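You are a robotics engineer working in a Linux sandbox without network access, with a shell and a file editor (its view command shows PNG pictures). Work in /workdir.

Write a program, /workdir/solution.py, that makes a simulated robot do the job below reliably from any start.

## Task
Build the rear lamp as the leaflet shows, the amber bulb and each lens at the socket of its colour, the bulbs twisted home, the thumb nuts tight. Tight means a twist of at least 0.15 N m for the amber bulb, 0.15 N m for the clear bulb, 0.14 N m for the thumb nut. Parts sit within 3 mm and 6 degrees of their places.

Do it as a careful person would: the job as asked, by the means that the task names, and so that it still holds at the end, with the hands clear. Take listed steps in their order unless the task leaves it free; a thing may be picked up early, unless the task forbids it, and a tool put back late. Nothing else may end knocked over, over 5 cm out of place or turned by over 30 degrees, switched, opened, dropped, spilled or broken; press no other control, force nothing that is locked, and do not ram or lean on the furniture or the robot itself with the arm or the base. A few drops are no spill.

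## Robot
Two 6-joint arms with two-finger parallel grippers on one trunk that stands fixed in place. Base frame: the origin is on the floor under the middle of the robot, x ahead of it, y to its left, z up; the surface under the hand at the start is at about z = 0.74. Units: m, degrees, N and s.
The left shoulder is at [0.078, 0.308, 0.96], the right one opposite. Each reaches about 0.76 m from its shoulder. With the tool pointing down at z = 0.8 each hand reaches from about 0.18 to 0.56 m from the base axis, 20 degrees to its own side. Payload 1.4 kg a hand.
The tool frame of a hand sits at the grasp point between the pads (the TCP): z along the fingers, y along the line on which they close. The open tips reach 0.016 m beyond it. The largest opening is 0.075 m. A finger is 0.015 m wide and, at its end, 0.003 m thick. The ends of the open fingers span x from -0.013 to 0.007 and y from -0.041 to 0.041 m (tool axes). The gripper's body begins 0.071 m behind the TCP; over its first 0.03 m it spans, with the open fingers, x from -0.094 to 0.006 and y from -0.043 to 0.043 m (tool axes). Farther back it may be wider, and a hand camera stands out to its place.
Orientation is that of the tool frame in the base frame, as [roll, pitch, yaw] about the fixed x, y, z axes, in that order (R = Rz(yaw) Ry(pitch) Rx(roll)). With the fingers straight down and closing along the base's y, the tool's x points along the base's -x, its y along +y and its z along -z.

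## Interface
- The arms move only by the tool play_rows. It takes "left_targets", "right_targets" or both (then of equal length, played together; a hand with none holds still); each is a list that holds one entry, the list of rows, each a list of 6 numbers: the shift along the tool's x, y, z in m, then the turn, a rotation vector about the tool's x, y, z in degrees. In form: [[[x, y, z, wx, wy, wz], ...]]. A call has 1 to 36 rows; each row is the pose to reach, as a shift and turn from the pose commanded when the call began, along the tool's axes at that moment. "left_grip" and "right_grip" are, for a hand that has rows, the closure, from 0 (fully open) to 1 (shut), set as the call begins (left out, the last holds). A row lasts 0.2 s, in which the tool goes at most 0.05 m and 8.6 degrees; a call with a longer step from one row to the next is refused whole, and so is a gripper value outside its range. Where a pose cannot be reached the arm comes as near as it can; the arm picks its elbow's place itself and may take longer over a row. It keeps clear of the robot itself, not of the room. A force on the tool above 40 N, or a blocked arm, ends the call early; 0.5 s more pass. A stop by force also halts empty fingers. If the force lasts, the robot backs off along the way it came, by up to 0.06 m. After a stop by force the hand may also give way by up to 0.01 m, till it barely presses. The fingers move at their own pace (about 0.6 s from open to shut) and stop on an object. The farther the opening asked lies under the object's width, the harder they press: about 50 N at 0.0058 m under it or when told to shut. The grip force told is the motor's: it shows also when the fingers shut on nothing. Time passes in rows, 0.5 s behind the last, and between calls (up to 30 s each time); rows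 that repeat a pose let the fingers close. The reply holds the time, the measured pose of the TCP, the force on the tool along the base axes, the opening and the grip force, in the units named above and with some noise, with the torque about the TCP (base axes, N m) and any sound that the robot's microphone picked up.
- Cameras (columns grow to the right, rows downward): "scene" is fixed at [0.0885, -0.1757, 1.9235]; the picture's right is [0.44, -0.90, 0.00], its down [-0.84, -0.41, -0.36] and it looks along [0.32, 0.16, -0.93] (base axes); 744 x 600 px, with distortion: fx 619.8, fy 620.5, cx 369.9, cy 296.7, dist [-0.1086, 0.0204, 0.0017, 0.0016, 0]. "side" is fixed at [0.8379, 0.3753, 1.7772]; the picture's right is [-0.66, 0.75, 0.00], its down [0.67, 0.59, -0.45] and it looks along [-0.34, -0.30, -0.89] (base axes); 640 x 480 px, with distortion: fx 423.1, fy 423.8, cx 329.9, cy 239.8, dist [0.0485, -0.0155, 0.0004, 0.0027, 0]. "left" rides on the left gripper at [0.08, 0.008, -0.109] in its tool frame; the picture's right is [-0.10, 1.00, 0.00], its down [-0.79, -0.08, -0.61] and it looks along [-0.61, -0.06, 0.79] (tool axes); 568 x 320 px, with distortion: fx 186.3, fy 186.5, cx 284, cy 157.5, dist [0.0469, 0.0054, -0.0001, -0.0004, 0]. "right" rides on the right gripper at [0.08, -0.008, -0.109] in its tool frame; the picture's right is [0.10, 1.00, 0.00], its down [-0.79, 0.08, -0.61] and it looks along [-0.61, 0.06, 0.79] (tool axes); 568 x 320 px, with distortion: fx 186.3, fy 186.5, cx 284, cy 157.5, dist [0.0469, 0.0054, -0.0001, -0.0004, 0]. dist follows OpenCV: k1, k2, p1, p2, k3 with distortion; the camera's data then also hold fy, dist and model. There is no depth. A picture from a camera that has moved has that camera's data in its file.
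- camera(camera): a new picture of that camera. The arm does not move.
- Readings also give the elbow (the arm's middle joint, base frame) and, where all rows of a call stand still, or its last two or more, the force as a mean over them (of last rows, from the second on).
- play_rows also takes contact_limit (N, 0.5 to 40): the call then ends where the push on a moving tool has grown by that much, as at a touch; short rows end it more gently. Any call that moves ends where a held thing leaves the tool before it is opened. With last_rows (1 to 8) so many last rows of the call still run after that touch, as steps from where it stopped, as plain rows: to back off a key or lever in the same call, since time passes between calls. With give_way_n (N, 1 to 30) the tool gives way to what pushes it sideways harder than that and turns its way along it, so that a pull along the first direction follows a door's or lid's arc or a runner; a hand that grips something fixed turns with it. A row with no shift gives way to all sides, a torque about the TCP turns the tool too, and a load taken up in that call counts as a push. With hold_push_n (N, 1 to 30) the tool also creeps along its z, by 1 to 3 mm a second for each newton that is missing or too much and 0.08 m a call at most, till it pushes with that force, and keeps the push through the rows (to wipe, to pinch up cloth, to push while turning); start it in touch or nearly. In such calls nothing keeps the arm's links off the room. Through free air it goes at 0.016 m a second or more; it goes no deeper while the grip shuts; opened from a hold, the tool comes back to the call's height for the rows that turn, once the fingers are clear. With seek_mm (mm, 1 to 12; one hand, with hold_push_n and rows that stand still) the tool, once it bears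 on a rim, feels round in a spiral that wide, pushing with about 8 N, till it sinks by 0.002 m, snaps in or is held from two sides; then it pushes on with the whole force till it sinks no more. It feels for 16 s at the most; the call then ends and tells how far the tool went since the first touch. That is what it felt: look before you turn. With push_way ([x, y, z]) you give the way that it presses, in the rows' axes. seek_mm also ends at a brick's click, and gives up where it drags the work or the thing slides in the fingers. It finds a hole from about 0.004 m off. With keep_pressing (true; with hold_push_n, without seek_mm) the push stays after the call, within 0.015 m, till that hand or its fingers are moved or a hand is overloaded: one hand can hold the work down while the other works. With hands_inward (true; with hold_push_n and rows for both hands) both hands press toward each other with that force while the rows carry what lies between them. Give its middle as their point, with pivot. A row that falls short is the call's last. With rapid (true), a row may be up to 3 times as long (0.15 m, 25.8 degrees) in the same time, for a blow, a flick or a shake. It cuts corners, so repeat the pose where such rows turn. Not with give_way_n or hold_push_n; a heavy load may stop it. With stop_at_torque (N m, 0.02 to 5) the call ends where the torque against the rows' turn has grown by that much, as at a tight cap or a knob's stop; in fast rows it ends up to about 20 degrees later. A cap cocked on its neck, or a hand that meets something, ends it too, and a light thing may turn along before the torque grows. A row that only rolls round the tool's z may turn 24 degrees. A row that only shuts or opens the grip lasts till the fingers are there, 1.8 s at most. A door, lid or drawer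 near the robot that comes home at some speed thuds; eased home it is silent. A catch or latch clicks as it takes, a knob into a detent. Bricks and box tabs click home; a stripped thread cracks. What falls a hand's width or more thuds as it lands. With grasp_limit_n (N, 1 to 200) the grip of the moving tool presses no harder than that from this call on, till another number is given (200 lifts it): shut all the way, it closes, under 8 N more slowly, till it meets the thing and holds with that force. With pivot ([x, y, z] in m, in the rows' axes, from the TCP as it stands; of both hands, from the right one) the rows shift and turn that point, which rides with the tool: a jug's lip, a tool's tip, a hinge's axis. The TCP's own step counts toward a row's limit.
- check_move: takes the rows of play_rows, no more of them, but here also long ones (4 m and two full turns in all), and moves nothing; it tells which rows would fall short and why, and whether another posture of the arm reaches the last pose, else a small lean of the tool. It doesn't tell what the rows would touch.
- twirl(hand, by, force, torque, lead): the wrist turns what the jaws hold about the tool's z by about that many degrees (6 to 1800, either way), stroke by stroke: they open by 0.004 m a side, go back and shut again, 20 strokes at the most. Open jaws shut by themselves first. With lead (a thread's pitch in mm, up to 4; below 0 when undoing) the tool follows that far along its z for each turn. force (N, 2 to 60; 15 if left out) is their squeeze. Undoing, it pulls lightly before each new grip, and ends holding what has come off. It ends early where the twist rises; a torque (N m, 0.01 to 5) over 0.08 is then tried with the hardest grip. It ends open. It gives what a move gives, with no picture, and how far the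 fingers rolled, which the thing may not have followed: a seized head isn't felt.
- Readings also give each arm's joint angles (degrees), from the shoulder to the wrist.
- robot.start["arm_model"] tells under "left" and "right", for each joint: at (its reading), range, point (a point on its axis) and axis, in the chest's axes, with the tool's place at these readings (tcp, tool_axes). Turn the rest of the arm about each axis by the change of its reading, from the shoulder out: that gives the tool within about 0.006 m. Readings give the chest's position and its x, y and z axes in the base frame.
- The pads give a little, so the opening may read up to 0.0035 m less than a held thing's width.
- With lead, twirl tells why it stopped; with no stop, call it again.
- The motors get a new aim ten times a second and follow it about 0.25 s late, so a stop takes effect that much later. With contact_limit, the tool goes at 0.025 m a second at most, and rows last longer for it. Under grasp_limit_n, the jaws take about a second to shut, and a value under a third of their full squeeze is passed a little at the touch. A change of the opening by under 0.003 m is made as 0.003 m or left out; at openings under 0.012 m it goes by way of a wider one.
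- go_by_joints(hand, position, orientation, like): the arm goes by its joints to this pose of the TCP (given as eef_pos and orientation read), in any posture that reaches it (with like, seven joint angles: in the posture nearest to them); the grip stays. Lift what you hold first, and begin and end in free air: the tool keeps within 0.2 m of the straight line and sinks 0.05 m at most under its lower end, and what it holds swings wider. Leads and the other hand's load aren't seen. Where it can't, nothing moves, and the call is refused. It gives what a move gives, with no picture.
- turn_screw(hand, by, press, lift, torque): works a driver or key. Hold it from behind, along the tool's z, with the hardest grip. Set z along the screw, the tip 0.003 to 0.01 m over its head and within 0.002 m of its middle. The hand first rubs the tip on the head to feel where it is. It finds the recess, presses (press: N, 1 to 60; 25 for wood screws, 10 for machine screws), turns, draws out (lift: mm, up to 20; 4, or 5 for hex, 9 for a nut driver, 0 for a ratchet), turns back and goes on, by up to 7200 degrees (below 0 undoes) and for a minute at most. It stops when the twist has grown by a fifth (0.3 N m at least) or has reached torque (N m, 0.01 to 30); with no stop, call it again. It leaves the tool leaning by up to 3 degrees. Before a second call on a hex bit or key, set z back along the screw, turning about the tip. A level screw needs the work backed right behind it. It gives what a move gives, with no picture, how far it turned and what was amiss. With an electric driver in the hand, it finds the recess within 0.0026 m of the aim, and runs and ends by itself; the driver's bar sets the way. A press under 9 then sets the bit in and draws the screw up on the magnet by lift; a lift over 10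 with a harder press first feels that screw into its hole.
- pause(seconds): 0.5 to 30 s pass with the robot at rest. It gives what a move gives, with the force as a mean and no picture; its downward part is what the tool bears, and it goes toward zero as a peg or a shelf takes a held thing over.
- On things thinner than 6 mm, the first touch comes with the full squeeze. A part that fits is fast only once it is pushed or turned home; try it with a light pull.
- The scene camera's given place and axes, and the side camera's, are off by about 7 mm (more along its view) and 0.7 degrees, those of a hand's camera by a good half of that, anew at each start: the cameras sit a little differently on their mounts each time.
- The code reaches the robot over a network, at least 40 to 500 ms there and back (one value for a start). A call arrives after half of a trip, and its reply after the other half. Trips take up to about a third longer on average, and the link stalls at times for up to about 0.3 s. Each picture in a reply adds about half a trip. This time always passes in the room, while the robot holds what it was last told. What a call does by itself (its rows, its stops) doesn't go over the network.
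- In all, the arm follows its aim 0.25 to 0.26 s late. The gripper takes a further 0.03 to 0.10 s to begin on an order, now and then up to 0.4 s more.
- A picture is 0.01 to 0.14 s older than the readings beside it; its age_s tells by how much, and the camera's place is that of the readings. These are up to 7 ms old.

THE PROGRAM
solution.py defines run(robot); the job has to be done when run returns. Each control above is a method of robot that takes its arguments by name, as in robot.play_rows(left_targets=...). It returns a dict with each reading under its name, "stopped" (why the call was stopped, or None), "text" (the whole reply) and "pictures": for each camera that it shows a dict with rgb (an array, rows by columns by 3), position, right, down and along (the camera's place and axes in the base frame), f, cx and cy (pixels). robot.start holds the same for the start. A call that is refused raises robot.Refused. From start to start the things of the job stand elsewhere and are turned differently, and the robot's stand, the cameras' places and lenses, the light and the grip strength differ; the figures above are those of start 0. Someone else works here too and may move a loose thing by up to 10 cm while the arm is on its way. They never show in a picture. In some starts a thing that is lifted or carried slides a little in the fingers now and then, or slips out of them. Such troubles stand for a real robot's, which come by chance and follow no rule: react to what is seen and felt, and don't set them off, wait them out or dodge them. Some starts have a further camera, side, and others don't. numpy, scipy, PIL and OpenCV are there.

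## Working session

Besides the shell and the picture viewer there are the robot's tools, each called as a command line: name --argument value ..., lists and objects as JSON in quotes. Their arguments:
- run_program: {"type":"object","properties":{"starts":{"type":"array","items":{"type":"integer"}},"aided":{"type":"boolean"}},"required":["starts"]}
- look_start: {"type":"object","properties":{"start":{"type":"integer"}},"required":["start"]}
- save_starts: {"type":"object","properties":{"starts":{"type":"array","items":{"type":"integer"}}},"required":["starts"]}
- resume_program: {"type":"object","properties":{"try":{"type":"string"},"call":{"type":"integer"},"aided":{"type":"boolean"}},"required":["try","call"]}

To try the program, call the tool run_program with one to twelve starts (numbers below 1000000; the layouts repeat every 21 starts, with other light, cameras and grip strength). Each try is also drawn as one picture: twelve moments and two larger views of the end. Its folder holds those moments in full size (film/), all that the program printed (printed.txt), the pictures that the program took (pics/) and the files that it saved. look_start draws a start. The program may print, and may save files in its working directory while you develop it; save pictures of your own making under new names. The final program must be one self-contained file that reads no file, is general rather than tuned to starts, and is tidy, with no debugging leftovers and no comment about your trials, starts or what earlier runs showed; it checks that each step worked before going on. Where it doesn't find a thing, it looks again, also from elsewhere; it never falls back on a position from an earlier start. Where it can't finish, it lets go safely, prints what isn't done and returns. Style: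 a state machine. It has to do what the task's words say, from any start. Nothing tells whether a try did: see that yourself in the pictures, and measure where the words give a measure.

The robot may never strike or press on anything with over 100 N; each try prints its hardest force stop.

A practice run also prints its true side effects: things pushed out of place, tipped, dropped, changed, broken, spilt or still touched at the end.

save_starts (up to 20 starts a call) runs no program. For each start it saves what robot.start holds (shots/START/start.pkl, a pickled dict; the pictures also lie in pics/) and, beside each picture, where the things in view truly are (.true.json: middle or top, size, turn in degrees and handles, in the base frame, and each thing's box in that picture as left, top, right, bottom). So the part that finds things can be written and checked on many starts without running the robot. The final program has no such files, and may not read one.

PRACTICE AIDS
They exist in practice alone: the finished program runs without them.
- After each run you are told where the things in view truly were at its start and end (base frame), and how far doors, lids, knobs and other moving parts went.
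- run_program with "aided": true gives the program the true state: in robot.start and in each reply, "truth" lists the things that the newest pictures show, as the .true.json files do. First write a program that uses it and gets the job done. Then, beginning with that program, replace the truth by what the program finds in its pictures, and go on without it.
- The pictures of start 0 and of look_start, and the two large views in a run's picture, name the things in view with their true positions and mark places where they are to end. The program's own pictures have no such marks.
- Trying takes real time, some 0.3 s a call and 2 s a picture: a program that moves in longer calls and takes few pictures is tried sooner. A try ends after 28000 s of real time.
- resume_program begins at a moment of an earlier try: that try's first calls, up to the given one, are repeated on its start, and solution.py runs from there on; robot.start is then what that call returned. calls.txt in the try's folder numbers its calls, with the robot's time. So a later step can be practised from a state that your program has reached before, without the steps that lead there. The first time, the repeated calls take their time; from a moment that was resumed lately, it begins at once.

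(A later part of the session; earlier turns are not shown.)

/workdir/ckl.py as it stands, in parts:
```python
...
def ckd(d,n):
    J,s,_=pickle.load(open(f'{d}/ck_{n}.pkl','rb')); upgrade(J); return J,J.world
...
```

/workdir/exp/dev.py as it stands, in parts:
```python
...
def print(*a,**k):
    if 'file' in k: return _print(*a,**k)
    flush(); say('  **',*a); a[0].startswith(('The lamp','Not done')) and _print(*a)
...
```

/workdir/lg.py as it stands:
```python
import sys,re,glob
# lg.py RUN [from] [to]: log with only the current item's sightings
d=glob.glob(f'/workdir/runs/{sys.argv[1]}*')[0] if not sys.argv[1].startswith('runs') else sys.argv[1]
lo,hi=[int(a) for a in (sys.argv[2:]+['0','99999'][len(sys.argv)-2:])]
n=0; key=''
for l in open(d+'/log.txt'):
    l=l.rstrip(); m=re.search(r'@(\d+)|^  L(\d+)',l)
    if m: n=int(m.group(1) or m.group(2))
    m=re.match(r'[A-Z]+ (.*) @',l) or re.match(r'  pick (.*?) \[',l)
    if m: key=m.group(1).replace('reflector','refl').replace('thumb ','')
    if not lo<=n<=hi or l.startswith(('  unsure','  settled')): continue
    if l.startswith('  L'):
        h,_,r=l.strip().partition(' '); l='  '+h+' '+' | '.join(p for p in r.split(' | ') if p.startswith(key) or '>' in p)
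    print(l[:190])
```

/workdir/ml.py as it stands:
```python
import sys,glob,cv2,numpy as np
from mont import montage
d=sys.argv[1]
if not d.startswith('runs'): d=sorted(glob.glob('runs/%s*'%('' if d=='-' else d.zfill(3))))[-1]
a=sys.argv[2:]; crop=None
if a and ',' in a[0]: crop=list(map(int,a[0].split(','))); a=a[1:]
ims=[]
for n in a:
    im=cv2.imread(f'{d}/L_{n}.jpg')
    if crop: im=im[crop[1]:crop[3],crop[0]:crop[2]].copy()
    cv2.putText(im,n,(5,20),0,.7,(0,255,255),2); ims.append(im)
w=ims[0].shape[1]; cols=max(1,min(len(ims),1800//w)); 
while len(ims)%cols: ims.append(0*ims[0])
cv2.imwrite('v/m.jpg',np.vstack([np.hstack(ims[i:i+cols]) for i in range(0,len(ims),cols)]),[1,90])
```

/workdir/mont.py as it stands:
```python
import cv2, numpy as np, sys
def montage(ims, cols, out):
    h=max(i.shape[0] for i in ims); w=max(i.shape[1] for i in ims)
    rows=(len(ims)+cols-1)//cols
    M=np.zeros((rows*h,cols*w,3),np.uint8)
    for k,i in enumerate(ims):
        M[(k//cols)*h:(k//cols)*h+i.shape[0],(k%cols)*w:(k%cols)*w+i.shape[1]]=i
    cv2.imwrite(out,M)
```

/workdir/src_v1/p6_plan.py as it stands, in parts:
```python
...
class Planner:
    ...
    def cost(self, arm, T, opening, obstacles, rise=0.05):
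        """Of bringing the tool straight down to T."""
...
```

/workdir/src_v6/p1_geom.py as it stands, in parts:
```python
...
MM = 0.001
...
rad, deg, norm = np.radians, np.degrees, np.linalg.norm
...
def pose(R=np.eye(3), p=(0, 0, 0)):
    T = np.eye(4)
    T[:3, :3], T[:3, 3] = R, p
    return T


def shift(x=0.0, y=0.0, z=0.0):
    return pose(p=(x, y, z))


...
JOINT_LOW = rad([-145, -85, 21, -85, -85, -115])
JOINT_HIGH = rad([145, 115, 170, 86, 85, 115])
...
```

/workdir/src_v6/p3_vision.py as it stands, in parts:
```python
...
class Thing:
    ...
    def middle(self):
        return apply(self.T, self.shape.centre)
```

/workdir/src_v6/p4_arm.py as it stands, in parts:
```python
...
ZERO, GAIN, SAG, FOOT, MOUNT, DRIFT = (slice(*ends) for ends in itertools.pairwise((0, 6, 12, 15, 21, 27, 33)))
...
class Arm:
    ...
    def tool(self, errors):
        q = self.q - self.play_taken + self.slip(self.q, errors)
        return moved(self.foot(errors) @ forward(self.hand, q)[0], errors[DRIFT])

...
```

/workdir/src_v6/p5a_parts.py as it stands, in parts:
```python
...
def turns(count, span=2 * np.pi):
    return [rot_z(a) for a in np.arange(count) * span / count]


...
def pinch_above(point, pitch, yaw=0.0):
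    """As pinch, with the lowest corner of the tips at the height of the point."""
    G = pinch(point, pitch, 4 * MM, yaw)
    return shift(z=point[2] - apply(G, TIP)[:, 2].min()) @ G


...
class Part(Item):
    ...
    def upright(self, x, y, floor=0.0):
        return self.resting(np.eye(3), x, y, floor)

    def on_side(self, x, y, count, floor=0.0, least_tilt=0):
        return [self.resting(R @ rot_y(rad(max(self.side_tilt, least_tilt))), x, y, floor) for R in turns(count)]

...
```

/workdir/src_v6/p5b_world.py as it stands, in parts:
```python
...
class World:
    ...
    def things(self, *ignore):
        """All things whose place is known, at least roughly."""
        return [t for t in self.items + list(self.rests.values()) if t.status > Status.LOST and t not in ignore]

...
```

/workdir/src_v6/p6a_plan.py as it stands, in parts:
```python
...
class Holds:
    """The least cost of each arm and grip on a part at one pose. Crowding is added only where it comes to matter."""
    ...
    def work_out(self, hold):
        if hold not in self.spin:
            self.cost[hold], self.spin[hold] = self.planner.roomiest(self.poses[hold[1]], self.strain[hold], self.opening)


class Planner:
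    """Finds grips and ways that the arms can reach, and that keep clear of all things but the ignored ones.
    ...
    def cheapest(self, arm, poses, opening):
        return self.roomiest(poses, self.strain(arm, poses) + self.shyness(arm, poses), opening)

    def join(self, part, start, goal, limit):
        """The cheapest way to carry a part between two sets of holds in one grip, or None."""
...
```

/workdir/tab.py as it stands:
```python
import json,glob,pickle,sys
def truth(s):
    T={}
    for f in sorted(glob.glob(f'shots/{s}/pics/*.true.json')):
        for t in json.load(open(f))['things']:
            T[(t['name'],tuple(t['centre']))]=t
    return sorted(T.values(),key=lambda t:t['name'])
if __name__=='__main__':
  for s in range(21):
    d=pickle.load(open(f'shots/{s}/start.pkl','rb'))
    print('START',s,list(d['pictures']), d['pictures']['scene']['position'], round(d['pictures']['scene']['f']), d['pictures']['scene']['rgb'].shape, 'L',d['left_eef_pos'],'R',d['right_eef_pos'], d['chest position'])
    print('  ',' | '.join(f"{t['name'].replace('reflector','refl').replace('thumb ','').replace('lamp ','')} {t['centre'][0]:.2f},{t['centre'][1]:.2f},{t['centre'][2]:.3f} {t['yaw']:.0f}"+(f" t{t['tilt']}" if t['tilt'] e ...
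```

```bash
cd /workdir && python3 lg.py runs/070_start36 | grep -A500 "FETCH thumb nut" | cut -c1-150 | grep -v "torque\|survey" | head -110
```

```text
FETCH thumb nut @478 t880
  pick thumb nut [ 383.3 -153.4  747.1] right cost 1.3 lean 5 pitch 5 -> [428.6 -58.9 791.4]
  L483 nut 1.00/27e[-1,6,0] | nut 1.00/41e[-1,7,0]
  L485 nut? 1.00/20e[-1,6,0] | nut 1.00/47e[-1,7,0]
  shut 18.4 26.5 z20
  L493 nut 1.00/24e[-2,7,0]
FIT thumb nut @493 t909
  L495 nut 1.00/40e[-1,6,0] | nut 1.00/24e[-4,6,1]
  L497 nut 1.00/48e[-1,6,0] | nut 0.56~0.56/26e[-4,5,1]
  stir [2.1 2.  3.7] [-0.1 -0.4  4.8]
  stir [3.2 2.1 3.6] [4.8 4.1 1. ]
  L506 nut 0.97/51e[-1,6,0] | nut 0.85/24e[-3,5,1]t1/1
  L509 nut 1.00/48e[-1,6,0] | nut 1.00/26e[-3,6,2]t1/1
  stir [1.5 1.4 4.4] [1.4 0.8 6. ]
  stir [1.9 0.4 4.5] [ 1.9  1.8 -1.2]
  release thumb nut off [-0.1 -1.8  0.7] tilt 0.1 F [-4.2 -2.6  1.8]
  L515 nut 1.00/49e[-1,6,0] | nut? 0.30>0.62/23e[-1,5,0]
TURN thumb nut @517 t954
  turn thumb nut right 0 143 -77
  L519 nut 1.00/33e[-1,6,0]
  L521 nut 1.00/42e[-1,6,0]
  shut 18.4 54.9 z68
  shut 18.4 55.3 z67
  shut 18.4 54.8 z67
  L546 nut 1.00/43e[-1,6,0]
  shut 18.4 55.4 z67
  shut 18.4 55.3 z64
  shut 18.4 55.5 z65
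  L572 nut 1.00/43e[-1,6,0]
  shut 18.4 55.0 z63
  shut 18.4 55.2 z63
  shut 18.4 55.1 z63
  L605 nut 1.00/43e[-1,6,0]
  shut 18.4 55.7 z63
  shut 18.4 55.1 z62
FETCH thumb nut @635 t1176
  pick thumb nut [ 395.3 -107.   746.8] left cost 3.1 lean 10 pitch 10 -> [409.5 217.  792.4]
  L642 nut 1.00/31e[-1,6,0]
  L644 nut 1.00/35e[-1,6,0]
  shut 18.6 26.4 z20
  L651 nut 1.00/13e[-2,5,-1]t1/1
FIT thumb nut @651 t1204
  L654 nut 1.00/13e[-5,7,-1]t1/0
  L656 nut 0.59~0.59/15e[-4,7,0]t1/0
  stir [ 3.  -0.   2.9] [0.8 1.2 3.7]
  stir [ 2.3 -2.6  3. ] [ 0.7  0.8 -1. ]
  release thumb nut off [ 0.2  0.7 -0.3] tilt 0.8 F [-5.4  0.8  0.5]
  L662 nut? 0.30>0.30/12e[-7,6,0]
TURN thumb nut @664 t1238
  turn thumb nut left 0 96 -124
  L667 
  L669 
  shut 0.0 42.4 z69
  ** turn: the grip on the seated thumb nut is 0 mm wide
RECOVER thumb nut @672 t1248
SURVEY thumb nut @674 t1251
INSPECT housing @674 t1251
  L677 housing 0.79~0.57/152e[-3,6,0]
INSPECT thumb nut @677 t1258
  L679 nut 0.59~0.80/37e[-9,17,7]t180/5
FETCH thumb nut @679 t1261
  pick thumb nut [410.  209.5 796.3] left cost 0.6 lean 3 pitch 5 -> [407.4 218.  791.4]
  L682 nut 0.54>0.80/43e[-5,8,0]t180/179
FETCH thumb nut @683 t1269
  pick thumb nut [413.8 199.7 789.2] left cost 5.5 lean 44 pitch 135 -> [ 415.1 -187.1  749.7]
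  L685 nut 0.75>1.00/29e[-6,8,0]t180/0
FETCH thumb nut @686 t1299
  pick thumb nut [413.1 200.3 789.1] left cost 1.6 lean 5 pitch 5 -> [408.3 217.6 791.2]
  L688 nut 0.57~0.66/39e[-5,9,0]t180/180
FETCH thumb nut @689 t1308
  pick thumb nut [414.2 200.8 789.1] left cost 5.5 lean 45 pitch 135 -> [ 415.1 -187.1  749.7]
  L691 nut 0.68~1.00/37e[-5,9,0]t180/0
FETCH thumb nut @692 t1338
  pick thumb nut [413.8 200.6 789.1] left cost 1.6 lean 5 pitch 5 -> [409.3 218.2 791.1]
  ** fetch: the thumb nut cannot be gripped where it seems to be
RECOVER thumb nut @692 t1338
SURVEY thumb nut @693 t1339
INSPECT housing @707 t1357
  L709 housing 0.85~0.85/287e[-3,6,0]
INSPECT thumb nut @709 t1359
  L711 nut? 0.17>0.31/40e[-105,-100,-42]t180/0
  L713 nut? 0.23>0.33/37e[-105,-100,-42]t180/0
  L715 nut? 0.13>0.21/38e[-105,-100,-42]t180/0
SURVEY thumb nut @715 t1370
  L727 
INSPECT thumb nut @728 t1387
  L730 nut? 0.14>0.23/36e[-117,85,-42]
  L732 nut? 0.00>0.34/32e[-117,85,-42]
  L734 nut? 0.13>0.33/32e[-117,85,-42]
SURVEY thumb nut @734 t1399
  L746 
INSPECT thumb nut @747 t1417
  L749 nut? 0.17>0.21/35e[-119,113,-42]
  L751 nut? 0.00>0.35/32e[-119,113,-42]
  L753 nut? 0.13>0.31/33e[-119,113,-42]
SURVEY thumb nut @753 t1428
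  L766 
INSPECT thumb nut @767 t1449
  L772 nut? 0.17>0.33/33e[-117,-7,-42]
  L774 nut? 0.14>0.31/43e[-117,-7,-42]
  L776 nut? 0.15>0.22/36e[-117,-7,-42]
SURVEY thumb nut @776 t1470
  L788 
INSPECT thumb nut @789 t1487
  L791 nut? 0.23>0.29/47e[-103,-26,-42]t180/0
  L793 nut? 0.27>0.45/36e[-103,-26,-42]t180/0
  L795 nut? 0.21>0.27/44e[-103,-26,-42]t180/0
SURVEY thumb nut @795 t1499
  L807 
INSPECT thumb nut @808 t1518
```

```bash
cd /workdir && cat > t38.py <<'E'
from ckl import *
J,w=ckd('runs/070_start20',119)
p=[r for r in w.reflectors if r.status==2][0]; print(p.middle()*1e3,[ (t.name,np.round(t.middle()[:2]*1e3)) for t in w.things(p) if norm(t.middle()-p.middle())<.3])
for lenient in (False,True):
  pl=Planner(w,p,lenient=lenient); H=Holds(pl,p,p.T)
  for a in range(2):
    o=[]
    for g in range(len(p.grips)):
        s=H.cost[a,g]
        if s<np.inf: H.work_out((a,g)); o.append((-45+5*g,round(float(s),1),round(float(H.cost[a,g]),1)))
    print(lenient,a,o)
T0=p.T.copy()
for dx in (0,10,20,30,40):
    T=shift(-dx*MM)@T0; pl=Planner(w,p); H=Holds(pl,p,T); r=pl.join(p,H,H,99); print(dx,r and (round(r.cost,1),r.arm.hand,round(deg(np.arccos(-r.grip.tool[2,2])))))
for a in w.arms: print(a.hand,np.round(deg(a.errors[ZERO]),1),a.errors[FOOT][:3]*1e3)
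print(deg(JOINT_LOW),deg(JOINT_HIGH))
E
python3 t38.py; python3 -c "
import tab,numpy as np
for s in range(21):
    o=[]
    for u in tab.truth(s):
        if any(k in u['name'] for k in ('bowl','lens','nut','r bulb')):
            d=min(np.hypot(u['centre'][0]-.06,u['centre'][1]-y) for y in (.3,-.3))
            if d>.62: o.append((u['name'][-4:],round(float(d),3),u['centre'][:2]))
    if o: print(s,o)
"
```

```text
1 [('bowl', 0.654, [0.686, 0.49])]
2 [('bowl', 0.679, [0.71, 0.105])]
8 [('bowl', 0.638, [0.698, 0.28])]
9 [('bowl', 0.687, [0.725, 0.129])]
12 [('bowl', 0.7, [0.701, 0.019])]
14 [('bowl', 0.702, [0.701, -0.015])]
15 [('bowl', 0.654, [0.661, 0.042])]
20 [('bowl', 0.715, [0.715, 0.013])]Traceback (most recent call last):
  File "/workdir/t38.py", line 3, in <module>
    p=[r for r in w.reflectors if r.status==2][0]; print(p.middle()*1e3,[ (t.name,np.round(t.middle()[:2]*1e3)) for t in w.things(p) if norm(t.middle()-p.middle())<.3])
      ~~~~~~~~~~~~~~~~~~~~~~~~~~~~~~~~~~~~~~~~^^^
IndexError: list index out of range
```

```bash
cd /workdir && sed -i 's/r.status==2/r.status<3/' t38.py && python3 t38.py; grep -E "^  L(642|644|651|654|656|662|667|669|679|682|685|688|691) " runs/070_start36/log.txt | cut -c1-160; python3 ml.py runs/070_start36 300,130,800,480 644 651 654 656 662 667 682 685 691
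```

```text
[712.1  17.7 755.7] [('leaflet', array([805., -27.])), ('housing', array([463., -43.])), ('red lens', array([ 581., -179.])), ('reflector', array([460.,  31.])), ('reflector', array([464., -42.]))]
False 0 [(65, 4.4, inf)]
False 1 [(65, 4.4, inf)]
True 0 [(65, 4.4, inf)]
True 1 [(65, 4.4, inf)]
0 None
10 (np.float64(15.1), 'right', 60)
20 (np.float64(13.7), 'left', 60)
30 (np.float64(8.8), 'right', 55)
40 (np.float64(7.9), 'left', 55)
left [ 1.  -0.3 -0.4 -1.9  2.7  0.2] [-14.8   3.3  -7.1]
right [ 0.2  0.3 -0.1  2.6 -0.  -0.9] [ 9.8  1.7 -4.8]
[-145.  -85.   21.  -85.  -85. -115.] [145. 115. 170.  86.  85. 115.]
  L642 housing 0.61/154e[-2,8,0] | nut 1.00/31e[-1,6,0]
  L644 housing 0.67/107e[-2,8,0] | nut 1.00/35e[-1,6,0]
  L651 nut 1.00/13e[-2,5,-1]t1/1
  L654 housing 0.77~0.68/133e[-2,7,0] | nut 1.00/13e[-5,7,-1]t1/0
  L656 housing 0.80/148e[-2,7,0] | nut 0.59~0.59/15e[-4,7,0]t1/0
  L662 housing 0.79/157e[-4,6,0] | nut? 0.30>0.30/12e[-7,6,0]
  L667 housing 0.66~0.67/94e[-3,6,0]
  L669 housing 0.78~0.76/123e[-4,7,0]
  L679 housing 0.77/101e[-4,8,0] | nut 0.59~0.80/37e[-9,17,7]t180/5
  L682 housing 0.88/90e[-4,8,0] | nut 0.54>0.80/43e[-5,8,0]t180/179
  L685 housing 0.74/135e[-3,8,0] | nut 0.75>1.00/29e[-6,8,0]t180/0
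  L688 housing 0.81/94e[-3,8,0] | nut 0.57~0.66/39e[-5,9,0]t180/180
  L691 housing 0.72/132e[-3,8,0] | nut 0.68~1.00/37e[-5,9,0]t180/0
```

View /workdir/v/m.jpg

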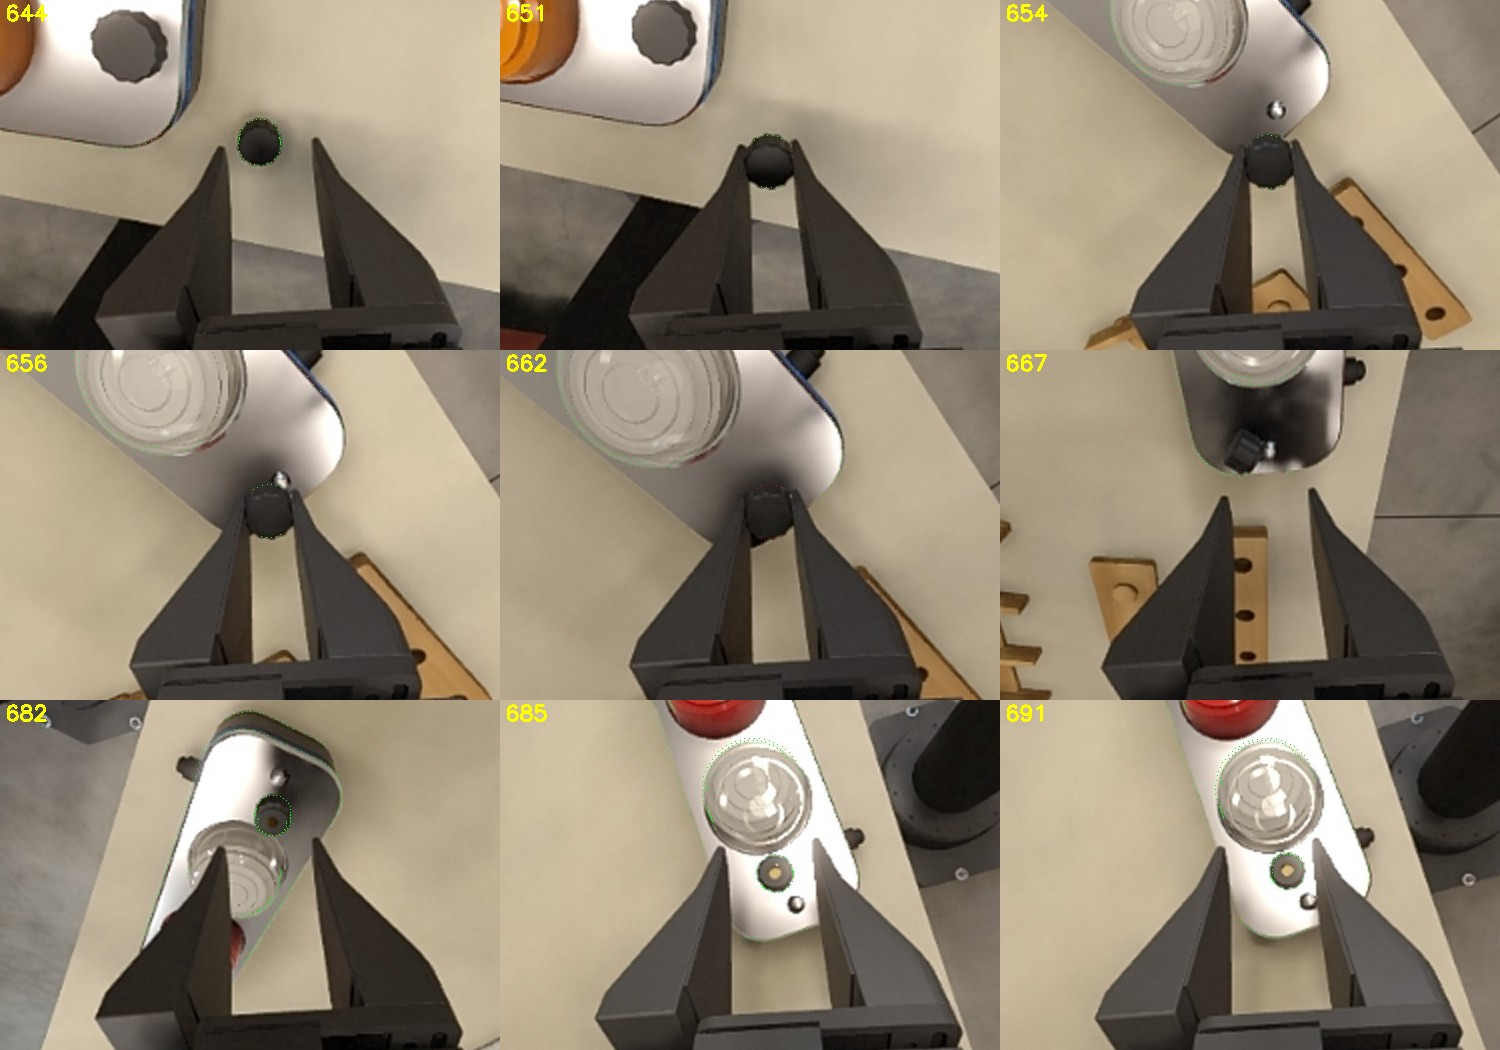

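```bash
cd /workdir && cat t32.py; python3 t32.py 070; python3 t32.py 069; python3 t32.py 057; awk '$1>=652 && $1<=671' runs/070_start36/trace.txt | cut -c1-130
```

```text
import glob,re,sys,numpy as np
for f in sorted(glob.glob('runs/0[4-9]*/log.txt')+glob.glob('runs/[1-9]*/log.txt')):
    if f[5:8]<(sys.argv[1] if len(sys.argv)>1 else '043'): continue
    L=open(f).read().split('\n'); st=''; 
    for i,l in enumerate(L):
        if l[:1].isupper(): st=l; tries=0; stirs=[]
        if 'pick thumb' in l: pit=re.search(r'(left|right).*pitch (\d+)',l).groups()
        if st.startswith('FIT thumb'):
            if 'settled' in l: tries+=1; stirs=[]
            if 'stir' in l: stirs.append(re.search(r'\[(.*?)\]',l).group(1).split()[2])
            if 'release' in l:
                nxt=L[i+1:i+14]; sh=next((x for x in nxt if 'shut' in x),''); look=L[i+1]
                h=re.search(r'housing\S* \S+?e(\[.*?\])',look); n=re.findall(r'nut\S* (\S+?)e(\[.*?\])(\S*)',look)
                print(f[5:-8],pit[0][0],pit[1],'try',tries,stirs,re.search(r'\[.*?\] tilt \S+',l).group(0),'H',h and h.group(1),'N',n[-1] if n else '',sh.strip()[:9])
070_start22 r 0 try 1 ['3.2', '1.5'] [ 0.  -1.3 -2.6] tilt 0.3 H [0,6,0] N ('0.28>0.82/20', '[0,6,1]', '') shut 18.3
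070_start22 r 20 try 1 ['3.', '2.7'] [ 0.7 -0.3  0.5] tilt 1.1 H [3,5,0] N ('0.90/23', '[3,5,0]', '') shut 18.6
070_start22 l 10 try 1 ['2.6', '1.8'] [-0.6 -1.1 -1. ] tilt 0.5 H [2,5,0] N ('0.82/27', '[2,5,0]', '') shut 18.9
070_start26 r 0 try 1 ['2.3', '2.4'] [ 0.2 -0.5 -0.8] tilt 0.3 H None N ('0.37>0.69/23', '[3,-2,0]', '') shut 18.1
070_start26 r 25 try 1 ['3.4', '2.8'] [0.2 0.7 0.3] tilt 1.4 H [5,-2,0] N ('0.74/25', '[5,-3,0]', '') shut 18.9
070_start29 r 0 try 1 ['3.', '3.1'] [ 0.6 -0.2 -0.2] tilt 0.5 H None N ('0.30>0.32/35', '[-2,-4,0]', '') shut 18.3
070_start29 l 25 try 1 ['2.3', '2.4'] [ 0.1 -0.3 -1.5] tilt 1.1 H [-3,-3,0] N ('0.87/32', '[-4,-2,1]', '') shut 18.9
070_start36 r 5 try 2 ['4.4', '4.5'] [-0.1 -1.8  0.7] tilt 0.1 H [-3,5,0] N ('0.30>0.62/23', '[-1,5,0]', '') shut 18.4
070_start36 l 10 try 1 ['2.9', '3.'] [ 0.2  0.7 -0.3] tilt 0.8 H [-4,6,0] N ('0.30>0.30/12', '[-7,6,0]', '') shut 0.0 
070_start63 r 5 try 1 ['5.3', '2.6'] [ 0.9  0.7 -1.2] tilt 0.3 H [3,0,0] N ('0.30>0.67/23', '[3,-1,1]', '') shut 18.5
070_start63 r 0 try 1 ['2.8', '3.4'] [ 0.  -0.7  0.9] tilt 0.2 H [5,-1,0] N ('0.38~0.38/24', '[5,-1,2]', '') shut 18.5
069_start12 r 0 try 1 ['1.7', '2.6'] [ 0.7  0.4 -1.6] tilt 0.2 H [-2,-3,0] N ('0.47>0.94/22', '[0,-4,1]', '') shut 18.5
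069_start12 r 20 try 1 ['3.5', '4.2'] [-0.6 -0.5  1.2] tilt 1.1 H [0,-3,0] N ('0.85/27', '[-1,-3,1]', '') shut 18.5
069_start17 r 0 try 1 ['2.3', '2.6'] [ 0.3  0.5 -1. ] tilt 0.3 H [-1,3,0] N ('0.26>0.51/21', '[-1,4,0]', '') shut 18.2
069_start17 r 20 try 2 ['3.3', '4.2'] [-0.7 -0.7  1.7] tilt 0.7 H None N ('0.82/28', '[0,4,0]', '') shut 18.9
069_start18 r 0 try 1 ['3.1', '3.3'] [-0.1 -0.4 -1.6] tilt 0.5 H [1,5,0] N ('0.28~0.18/22', '[2,4,1]', '') shut 18.7
069_start18 l 20 try 2 ['5.9', '1.4'] [ 0.9 -1.1 -2.8] tilt 1.0 H [0,3,0] N ('1.00/28', '[0,3,1]', '') shut 18.4
069_start19 r 0 try 1 ['1.5', '1.'] [ 0.4 -1.  -3.1] tilt 0.1 H [-2,1,0] N ('0.30>0.41/26', '[-1,1,0]', '') shut 18.2
069_start19 r 15 try 1 ['1.9', '2.3'] [-0.6 -0.9  0.4] tilt 0.6 H [-1,1,0] N ('0.81/27', '[0,1,1]', '') shut 18.5
069_start19 l 10 try 2 ['2.5', '1.3'] [ 0.7  1.3 -0.8] tilt 0.2 H [-2,-3,0] N ('0.65/28', '[-1,-3,2]', '') shut 18.2
070_start22 r 0 try 1 ['3.2', '1.5'] [ 0.  -1.3 -2.6] tilt 0.3 H [0,6,0] N ('0.28>0.82/20', '[0,6,1]', '') shut 18.3
070_start22 r 20 try 1 ['3.', '2.7'] [ 0.7 -0.3  0.5] tilt 1.1 H [3,5,0] N ('0.90/23', '[3,5,0]', '') shut 18.6
070_start22 l 10 try 1 ['2.6', '1.8'] [-0.6 -1.1 -1. ] tilt 0.5 H [2,5,0] N ('0.82/27', '[2,5,0]', '') shut 18.9
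070_start26 r 0 try 1 ['2.3', '2.4'] [ 0.2 -0.5 -0.8] tilt 0.3 H None N ('0.37>0.69/23', '[3,-2,0]', '') shut 18.1
070_start26 r 25 try 1 ['3.4', '2.8'] [0.2 0.7 0.3] tilt 1.4 H [5,-2,0] N ('0.74/25', '[5,-3,0]', '') shut 18.9
070_start29 r 0 try 1 ['3.', '3.1'] [ 0.6 -0.2 -0.2] tilt 0.5 H None N ('0.30>0.32/35', '[-2,-4,0]', '') shut 18.3
070_start29 l 25 try 1 ['2.3', '2.4'] [ 0.1 -0.3 -1.5] tilt 1.1 H [-3,-3,0] N ('0.87/32', '[-4,-2,1]', '') shut 18.9
070_start36 r 5 try 2 ['4.4', '4.5'] [-0.1 -1.8  0.7] tilt 0.1 H [-3,5,0] N ('0.30>0.62/23', '[-1,5,0]', '') shut 18.4
070_start36 l 10 try 1 ['2.9', '3.'] [ 0.2  0.7 -0.3] tilt 0.8 H [-4,6,0] N ('0.30>0.30/12', '[-7,6,0]', '') shut 0.0 
070_start63 r 5 try 1 ['5.3', '2.6'] [ 0.9  0.7 -1.2] tilt 0.3 H [3,0,0] N ('0.30>0.67/23', '[3,-1,1]', '') shut 18.5
070_start63 r 0 try 1 ['2.8', '3.4'] [ 0.  -0.7  0.9] tilt 0.2 H [5,-1,0] N ('0.38~0.38/24', '[5,-1,2]', '') shut 18.5
057_start13 r 5 try 1 ['3.4', '3.4'] [2.  0.7 0.3] tilt 0.7 H [0,3,0] N ('0.56~0.56/25', '[-2,4,0]', 't2/0') shut 13.6
057_start13 r 5 try 2 ['5.', '2.4'] [ 0.   1.2 -2.2] tilt 0.7 H [1,4,0] N ('0.49>0.51/27', '[1,4,0]', '') shut 18.9
057_start14 r 5 try 1 ['2.', '1.3'] [-0.4 -0.2 -2.1] tilt 0.4 H [-2,1,0] N ('0.30>0.74/29', '[-2,1,1]', '') shut 18.9
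057_start14 r 10 try 1 ['2.3', '1.8'] [-0.4  1.7 -1. ] tilt 1.8 H [-2,1,0] N ('0.61/27', '[-3,1,0]', '') shut 18.2
057_start16 r 0 try 1 ['1.1', '2.2'] [ 0.2  0.3 -2.2] tilt 0.5 H [4,-1,0] N ('0.40>0.71/22', '[3,-1,1]', '') shut 18.6
057_start16 r 30 try 1 ['4.9', '5.1'] [ 0.5  1.8 -0.6] tilt 3.3 H [4,2,0] N ('0.90/33', '[6,1,1]', '') shut 18.9
058_start13 r 0 try 3 ['3.8', '3.7'] [-0.1 -0.7 -0.7] tilt 0.4 H [-2,6,0] N ('0.21>0.30/42', '[-1,6,-1]', 't6/0') 
059_start13 r 5 try 3 ['3.8', '2.9'] [0.3 1.3 0.6] tilt 0.7 H [0,4,0] N ('0.58~0.60/24', '[0,4,0]', '') 
067_start14 r 0 try 1 ['3.5', '3.7'] [ 0.1 -1.4  0.6] tilt 0.4 H [-1,5,0] N ('0.31~0.31/26', '[-1,4,0]', '') 
068_start14 r 0 try 1 ['2.9', '2.7'] [-0.3 -1.1  0.1] tilt 0.3 H [-1,4,0] N ('0.31~0.31/26', '[-1,4,0]', '') shut 19.0
068_start14 r 10 try 1 ['3.1', '1.6'] [ 0.6  0.6 -1.1] tilt 1.0 H [-1,4,0] N ('0.61/27', '[-1,5,1]', 't1/0') 
069_start12 r 0 try 1 ['1.7', '2.6'] [ 0.7  0.4 -1.6] tilt 0.2 H [-2,-3,0] N ('0.47>0.94/22', '[0,-4,1]', '') shut 18.5
069_start12 r 20 try 1 ['3.5', '4.2'] [-0.6 -0.5  1.2] tilt 1.1 H [0,-3,0] N ('0.85/27', '[-1,-3,1]', '') shut 18.5
069_start17 r 0 try 1 ['2.3', '2.6'] [ 0.3  0.5 -1. ] tilt 0.3 H [-1,3,0] N ('0.26>0.51/21', '[-1,4,0]', '') shut 18.2
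069_start17 r 20 try 2 ['3.3', '4.2'] [-0.7 -0.7  1.7] tilt 0.7 H None N ('0.82/28', '[0,4,0]', '') shut 18.9
069_start18 r 0 try 1 ['3.1', '3.3'] [-0.1 -0.4 -1.6] tilt 0.5 H [1,5,0] N ('0.28~0.18/22', '[2,4,1]', '') shut 18.7
069_start18 l 20 try 2 ['5.9', '1.4'] [ 0.9 -1.1 -2.8] tilt 1.0 H [0,3,0] N ('1.00/28', '[0,3,1]', '') shut 18.4
069_start19 r 0 try 1 ['1.5', '1.'] [ 0.4 -1.  -3.1] tilt 0.1 H [-2,1,0] N ('0.30>0.41/26', '[-1,1,0]', '') shut 18.2
069_start19 r 15 try 1 ['1.9', '2.3'] [-0.6 -0.9  0.4] tilt 0.6 H [-1,1,0] N ('0.81/27', '[0,1,1]', '') shut 18.5
069_start19 l 10 try 2 ['2.5', '1.3'] [ 0.7  1.3 -0.8] tilt 0.2 H [-2,-3,0] N ('0.65/28', '[-1,-3,2]', '') shut 18.2
070_start22 r 0 try 1 ['3.2', '1.5'] [ 0.  -1.3 -2.6] tilt 0.3 H [0,6,0] N ('0.28>0.82/20', '[0,6,1]', '') shut 18.3
070_start22 r 20 try 1 ['3.', '2.7'] [ 0.7 -0.3  0.5] tilt 1.1 H [3,5,0] N ('0.90/23', '[3,5,0]', '') shut 18.6
070_start22 l 10 try 1 ['2.6', '1.8'] [-0.6 -1.1 -1. ] tilt 0.5 H [2,5,0] N ('0.82/27', '[2,5,0]', '') shut 18.9
070_start26 r 0 try 1 ['2.3', '2.4'] [ 0.2 -0.5 -0.8] tilt 0.3 H None N ('0.37>0.69/23', '[3,-2,0]', '') shut 18.1
070_start26 r 25 try 1 ['3.4', '2.8'] [0.2 0.7 0.3] tilt 1.4 H [5,-2,0] N ('0.74/25', '[5,-3,0]', '') shut 18.9
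070_start29 r 0 try 1 ['3.', '3.1'] [ 0.6 -0.2 -0.2] tilt 0.5 H None N ('0.30>0.32/35', '[-2,-4,0]', '') shut 18.3
070_start29 l 25 try 1 ['2.3', '2.4'] [ 0.1 -0.3 -1.5] tilt 1.1 H [-3,-3,0] N ('0.87/32', '[-4,-2,1]', '') shut 18.9
070_start36 r 5 try 2 ['4.4', '4.5'] [-0.1 -1.8  0.7] tilt 0.1 H [-3,5,0] N ('0.30>0.62/23', '[-1,5,0]', '') shut 18.4
070_start36 l 10 try 1 ['2.9', '3.'] [ 0.2  0.7 -0.3] tilt 0.8 H [-4,6,0] N ('0.30>0.30/12', '[-7,6,0]', '') shut 0.0 
070_start63 r 5 try 1 ['5.3', '2.6'] [ 0.9  0.7 -1.2] tilt 0.3 H [3,0,0] N ('0.30>0.67/23', '[3,-1,1]', '') shut 18.5
070_start63 r 0 try 1 ['2.8', '3.4'] [ 0.  -0.7  0.9] tilt 0.2 H [5,-1,0] N ('0.38~0.38/24', '[5,-1,2]', '') shut 18.5
652 l travel go tcp [395.9 142.5 160.5] inH [-63.4 -20.4 139.1] lag  w 18.6 26.0 [ 6.9 -2.4  0.2] -0.05
653 l travel go tcp [412.9 217.7 113.1] inH [-137.4    1.4   91.5] lag  w 18.6 26.2 [-0.3  0.   1. ] -0.01
655 l glide fit tcp [414.  217.7  79.4] inH [-137.9    3.7   58.1] lag  w 18.4 26.0 [0.5 0.5 1.5] -0.05
657 l settle feel_in tcp [414.1 217.9  79.2] inH [-138.1    3.2   58.1] lag  w 18.4 26.1 [-0.2  0.6  2.1] -0.07
658 l settle feel_in tcp [411.6 218.2  76.2] inH [-138.6    0.7   55.1] lag  w 18.4 26.2 [0.3 1.  2.1] -0.02
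659 l sink feel_in tcp [412.5 218.   69. ] inH [-138.2    1.8   47.9] lag  w 18.4 25.7 [0.8 1.2 3.7] -0.05
660 l slide stir tcp [411.8 215.4  69.1] inH [-135.4    0.7   48.1] lag  w 18.4 25.9 [ 0.7  0.8 -1. ] -0.05
661 l slide stir tcp [410.2 216.6  68.2] inH [-136.9   -0.7   47.1] lag  w 18.4 25.6 [-5.4  0.8  0.5] -0.07
663 l open let_go tcp [410.  216.7  69. ] inH [-138.8    1.1   68.2] lag  w 29.5 0.1 [-1.6  0.7 -0.1] 0.01
664 l glide rise tcp [407.8 216.7 114.1] inH [-139.2   -1.9  113.1] lag  w 29.5 0.0 [ 0.   0.4 -3. ] -0.03
665 l open go tcp [407.5 216.7 114.7] inH [-139.3   -2.1  113.8] lag  w 32.5 0.0 [-0.2  0.5 -0.4] 0.01
666 l travel go tcp [408.  216.2 115. ] inH [-138.7   -1.7  114.1] lag  w 32.5 0.0 [ 5.3  0.1 -0.9] -0.06
668 l glide turn_home tcp [414.6 214.3  69.9] inH [-135.6    4.9   69.3] lag  w 32.5 0.1 [-0.1  0.9  1.6] -0.04
670 l swing turn_home tcp [407.4 214.9  68. ] inH [-136.4   -1.8   67.5] lag  w 32.5 0.0 [-3.4  0.3  0.5] 0.0
671 l shut turn_home tcp [407.4 214.9  68.6] inH [-136.4   -1.8   68.1] lag  w 0.0 42.2 [-1.2  0.2  0.4] -0.02
```

```bash
cd /workdir && cat > t39.py <<'E'
from ckl import *
J,w=ckd('runs/070_start20',119)
p=[r for r in w.reflectors if r.status<3][0]
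pl=Planner(w,p)
G=pinch_above((0,0,0),55); print('sign',G[:3,2])
for h in (21.5,24):
  for s in (0,4,8,12):
    o=[]
    for pit in range(52,67,2):
        G=pinch_above((-s*MM,0,h*MM),pit); P=p.T@np.array([pose(R) for R in turns(36)])@G
        o.append(tuple(round(float(min(pl.cheapest(a,P,p.opening)[0],99)),1) for a in w.arms))
    print(h,s,o)
# reach of the other parts
for t,T in ((w.nuts[0],lambda x:w.nuts[0].upright(x,.3)),(w.lenses[0],lambda x:w.lenses[0].upright(x,.3)),(w.bulbs[0],lambda x:w.bulbs[0].on_side(x,.3,4)[0]),(w.bulbs[0],lambda x:w.bulbs[0].on_side(x,.3,4)[1]),(w.bulbs[0],lambda x:w.bulbs[0].on_side(x,.3,4)[2]),(p,lambda x:p.upright(x,.3))):
    q=Planner(w,*w.things()); o=[]
    for x in np.arange(.64,.79,.02):
        H=Holds(q,t,T(x)); r=q.join(t,H,H,60); o.append(r and round(float(r.cost)))
    print(t.name,o)
E
python3 t39.py; python3 lg.py runs/070_start22 | grep -B28 -A25 "5 mm wide" | cut -c1-130 | grep -v survey
```

```text
sign [ 0.8  0.  -0.6]
21.5 0 [(99.0, 99.0), (99.0, 99.0), (99.0, 99.0), (99.0, 99.0), (99.0, 99.0), (99.0, 99.0), (99.0, 99.0), (99.0, 99.0)]
21.5 4 [(99.0, 99.0), (99.0, 99.0), (99.0, 99.0), (99.0, 99.0), (99.0, 99.0), (99.0, 99.0), (99.0, 99.0), (99.0, 99.0)]
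21.5 8 [(99.0, 99.0), (99.0, 99.0), (99.0, 99.0), (99.0, 99.0), (5.8, 5.7), (99.0, 99.0), (99.0, 99.0), (99.0, 99.0)]
21.5 12 [(99.0, 99.0), (99.0, 99.0), (99.0, 99.0), (4.7, 4.5), (5.3, 5.2), (99.0, 99.0), (99.0, 99.0), (99.0, 99.0)]
24 0 [(99.0, 99.0), (99.0, 99.0), (99.0, 99.0), (99.0, 99.0), (99.0, 99.0), (99.0, 99.0), (99.0, 99.0), (99.0, 99.0)]
24 4 [(99.0, 99.0), (99.0, 99.0), (99.0, 99.0), (99.0, 99.0), (99.0, 99.0), (99.0, 99.0), (99.0, 99.0), (99.0, 99.0)]
24 8 [(99.0, 99.0), (99.0, 99.0), (99.0, 99.0), (99.0, 99.0), (5.2, 5.1), (99.0, 99.0), (99.0, 99.0), (99.0, 99.0)]
24 12 [(99.0, 99.0), (99.0, 99.0), (99.0, 99.0), (4.5, 4.3), (4.7, 4.6), (99.0, 99.0), (99.0, 99.0), (99.0, 99.0)]
thumb nut [5, 6, 7, 8, 12, None, None, None]
red lens [2, 2, 3, 3, 6, 10, None, None]
amber bulb [8, 8, 8, 10, None, None, None, None]
amber bulb [None, None, None, None, None, None, None, None]
amber bulb [3, 3, 3, 3, 3, 6, None, None]
reflector [2, 2, 3, 3, 6, 8, 15, None]
  torque 2 7 4 6 w 18.3 turned 1704
  shut 18.6 49.8 z63
  torque 4 6 3 4 6 3 5 8 6 5 9 6 w 18.3 turned 1917
  L711 
  shut 18.3 50.2 z63
  torque 3 6 3 6 9 8 4 5 6 3 6 6 7 8 8 7 12 w 18.3 turned 2130
  shut 18.3 50.3 z64
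  torque 2 12 11 18 18 19 27 31 w 18.3 turned 2168
FETCH thumb nut @744 t1473
  pick thumb nut [ 576.8 -279.6  747.2] right cost 2.5 lean 20 pitch 20 -> [467.6  41.6 791.3]
  L747 nut 1.00/44e[1,4,0]
  L749 nut 1.00/48e[0,4,0]
  shut 18.6 27.1 z21
  L755 nut 0.79/24e[1,4,1]
FIT thumb nut @755 t1488
  L757 nut 0.84/24e[2,5,1]t1/1
  L759 nut 0.89/24e[2,7,0]t2/1
  stir [1.7 1.8 3. ] [-0.5  0.   4.7]
  stir [1.3 2.4 2.7] [-1.4 -0.5 -4.2]
  release thumb nut off [ 0.7 -0.3  0.5] tilt 1.1 F [ 1.7  2.7 -1.4]
  L768 nut 0.90/23e[3,5,0]
TURN thumb nut @770 t1521
  turn thumb nut left 8 67 -133
  L776 
  L778 
  shut 18.6 50.0 z67
  torque 7 4 6 4 w 18.6 turned 193
  shut 4.7 50.3 z61
  ** turn: the grip on the seated thumb nut is 5 mm wide
RECOVER thumb nut @789 t1562
  torque 3 w 4.7 turned 193
SURVEY thumb nut @791 t1565
INSPECT housing @791 t1565
  L796 housing 0.87~0.88/281e[2,5,0]
INSPECT thumb nut @796 t1580
  L801 nut? 0.29>0.47/41e[-65,-107,48]
  L803 nut? 0.19>0.35/41e[-65,-107,48]
  L805 nut? 0.17>0.31/48e[-65,-107,48]
SURVEY thumb nut @805 t1603
INSPECT thumb nut @807 t1611
  L812 nut 1.00/39e[4,5,0]
FETCH thumb nut @812 t1620
  pick thumb nut [531.7 153.2 747. ] left cost 1.6 lean 10 pitch 10 -> [461.4  41.6 790.9]
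  L815 nut 1.00/41e[4,5,0]
  L817 nut 1.00/47e[3,5,0]
  shut 18.9 27.5 z23
  L823 nut 1.00/28e[4,2,1]t1/1
FIT thumb nut @823 t1635
  L825 nut 1.00/28e[4,5,0]
  L827 nut 1.00/29e[3,5,0]t1/1
  stir [ 1.6 -0.9  2.6] [ 0.  -0.8  4.7]
  stir [ 1.7 -0.2  1.8] [-4.8  2.4  1.1]
  release thumb nut off [-0.6 -1.1 -1. ] tilt 0.5 F [-3.2  3.1  1.8]
```

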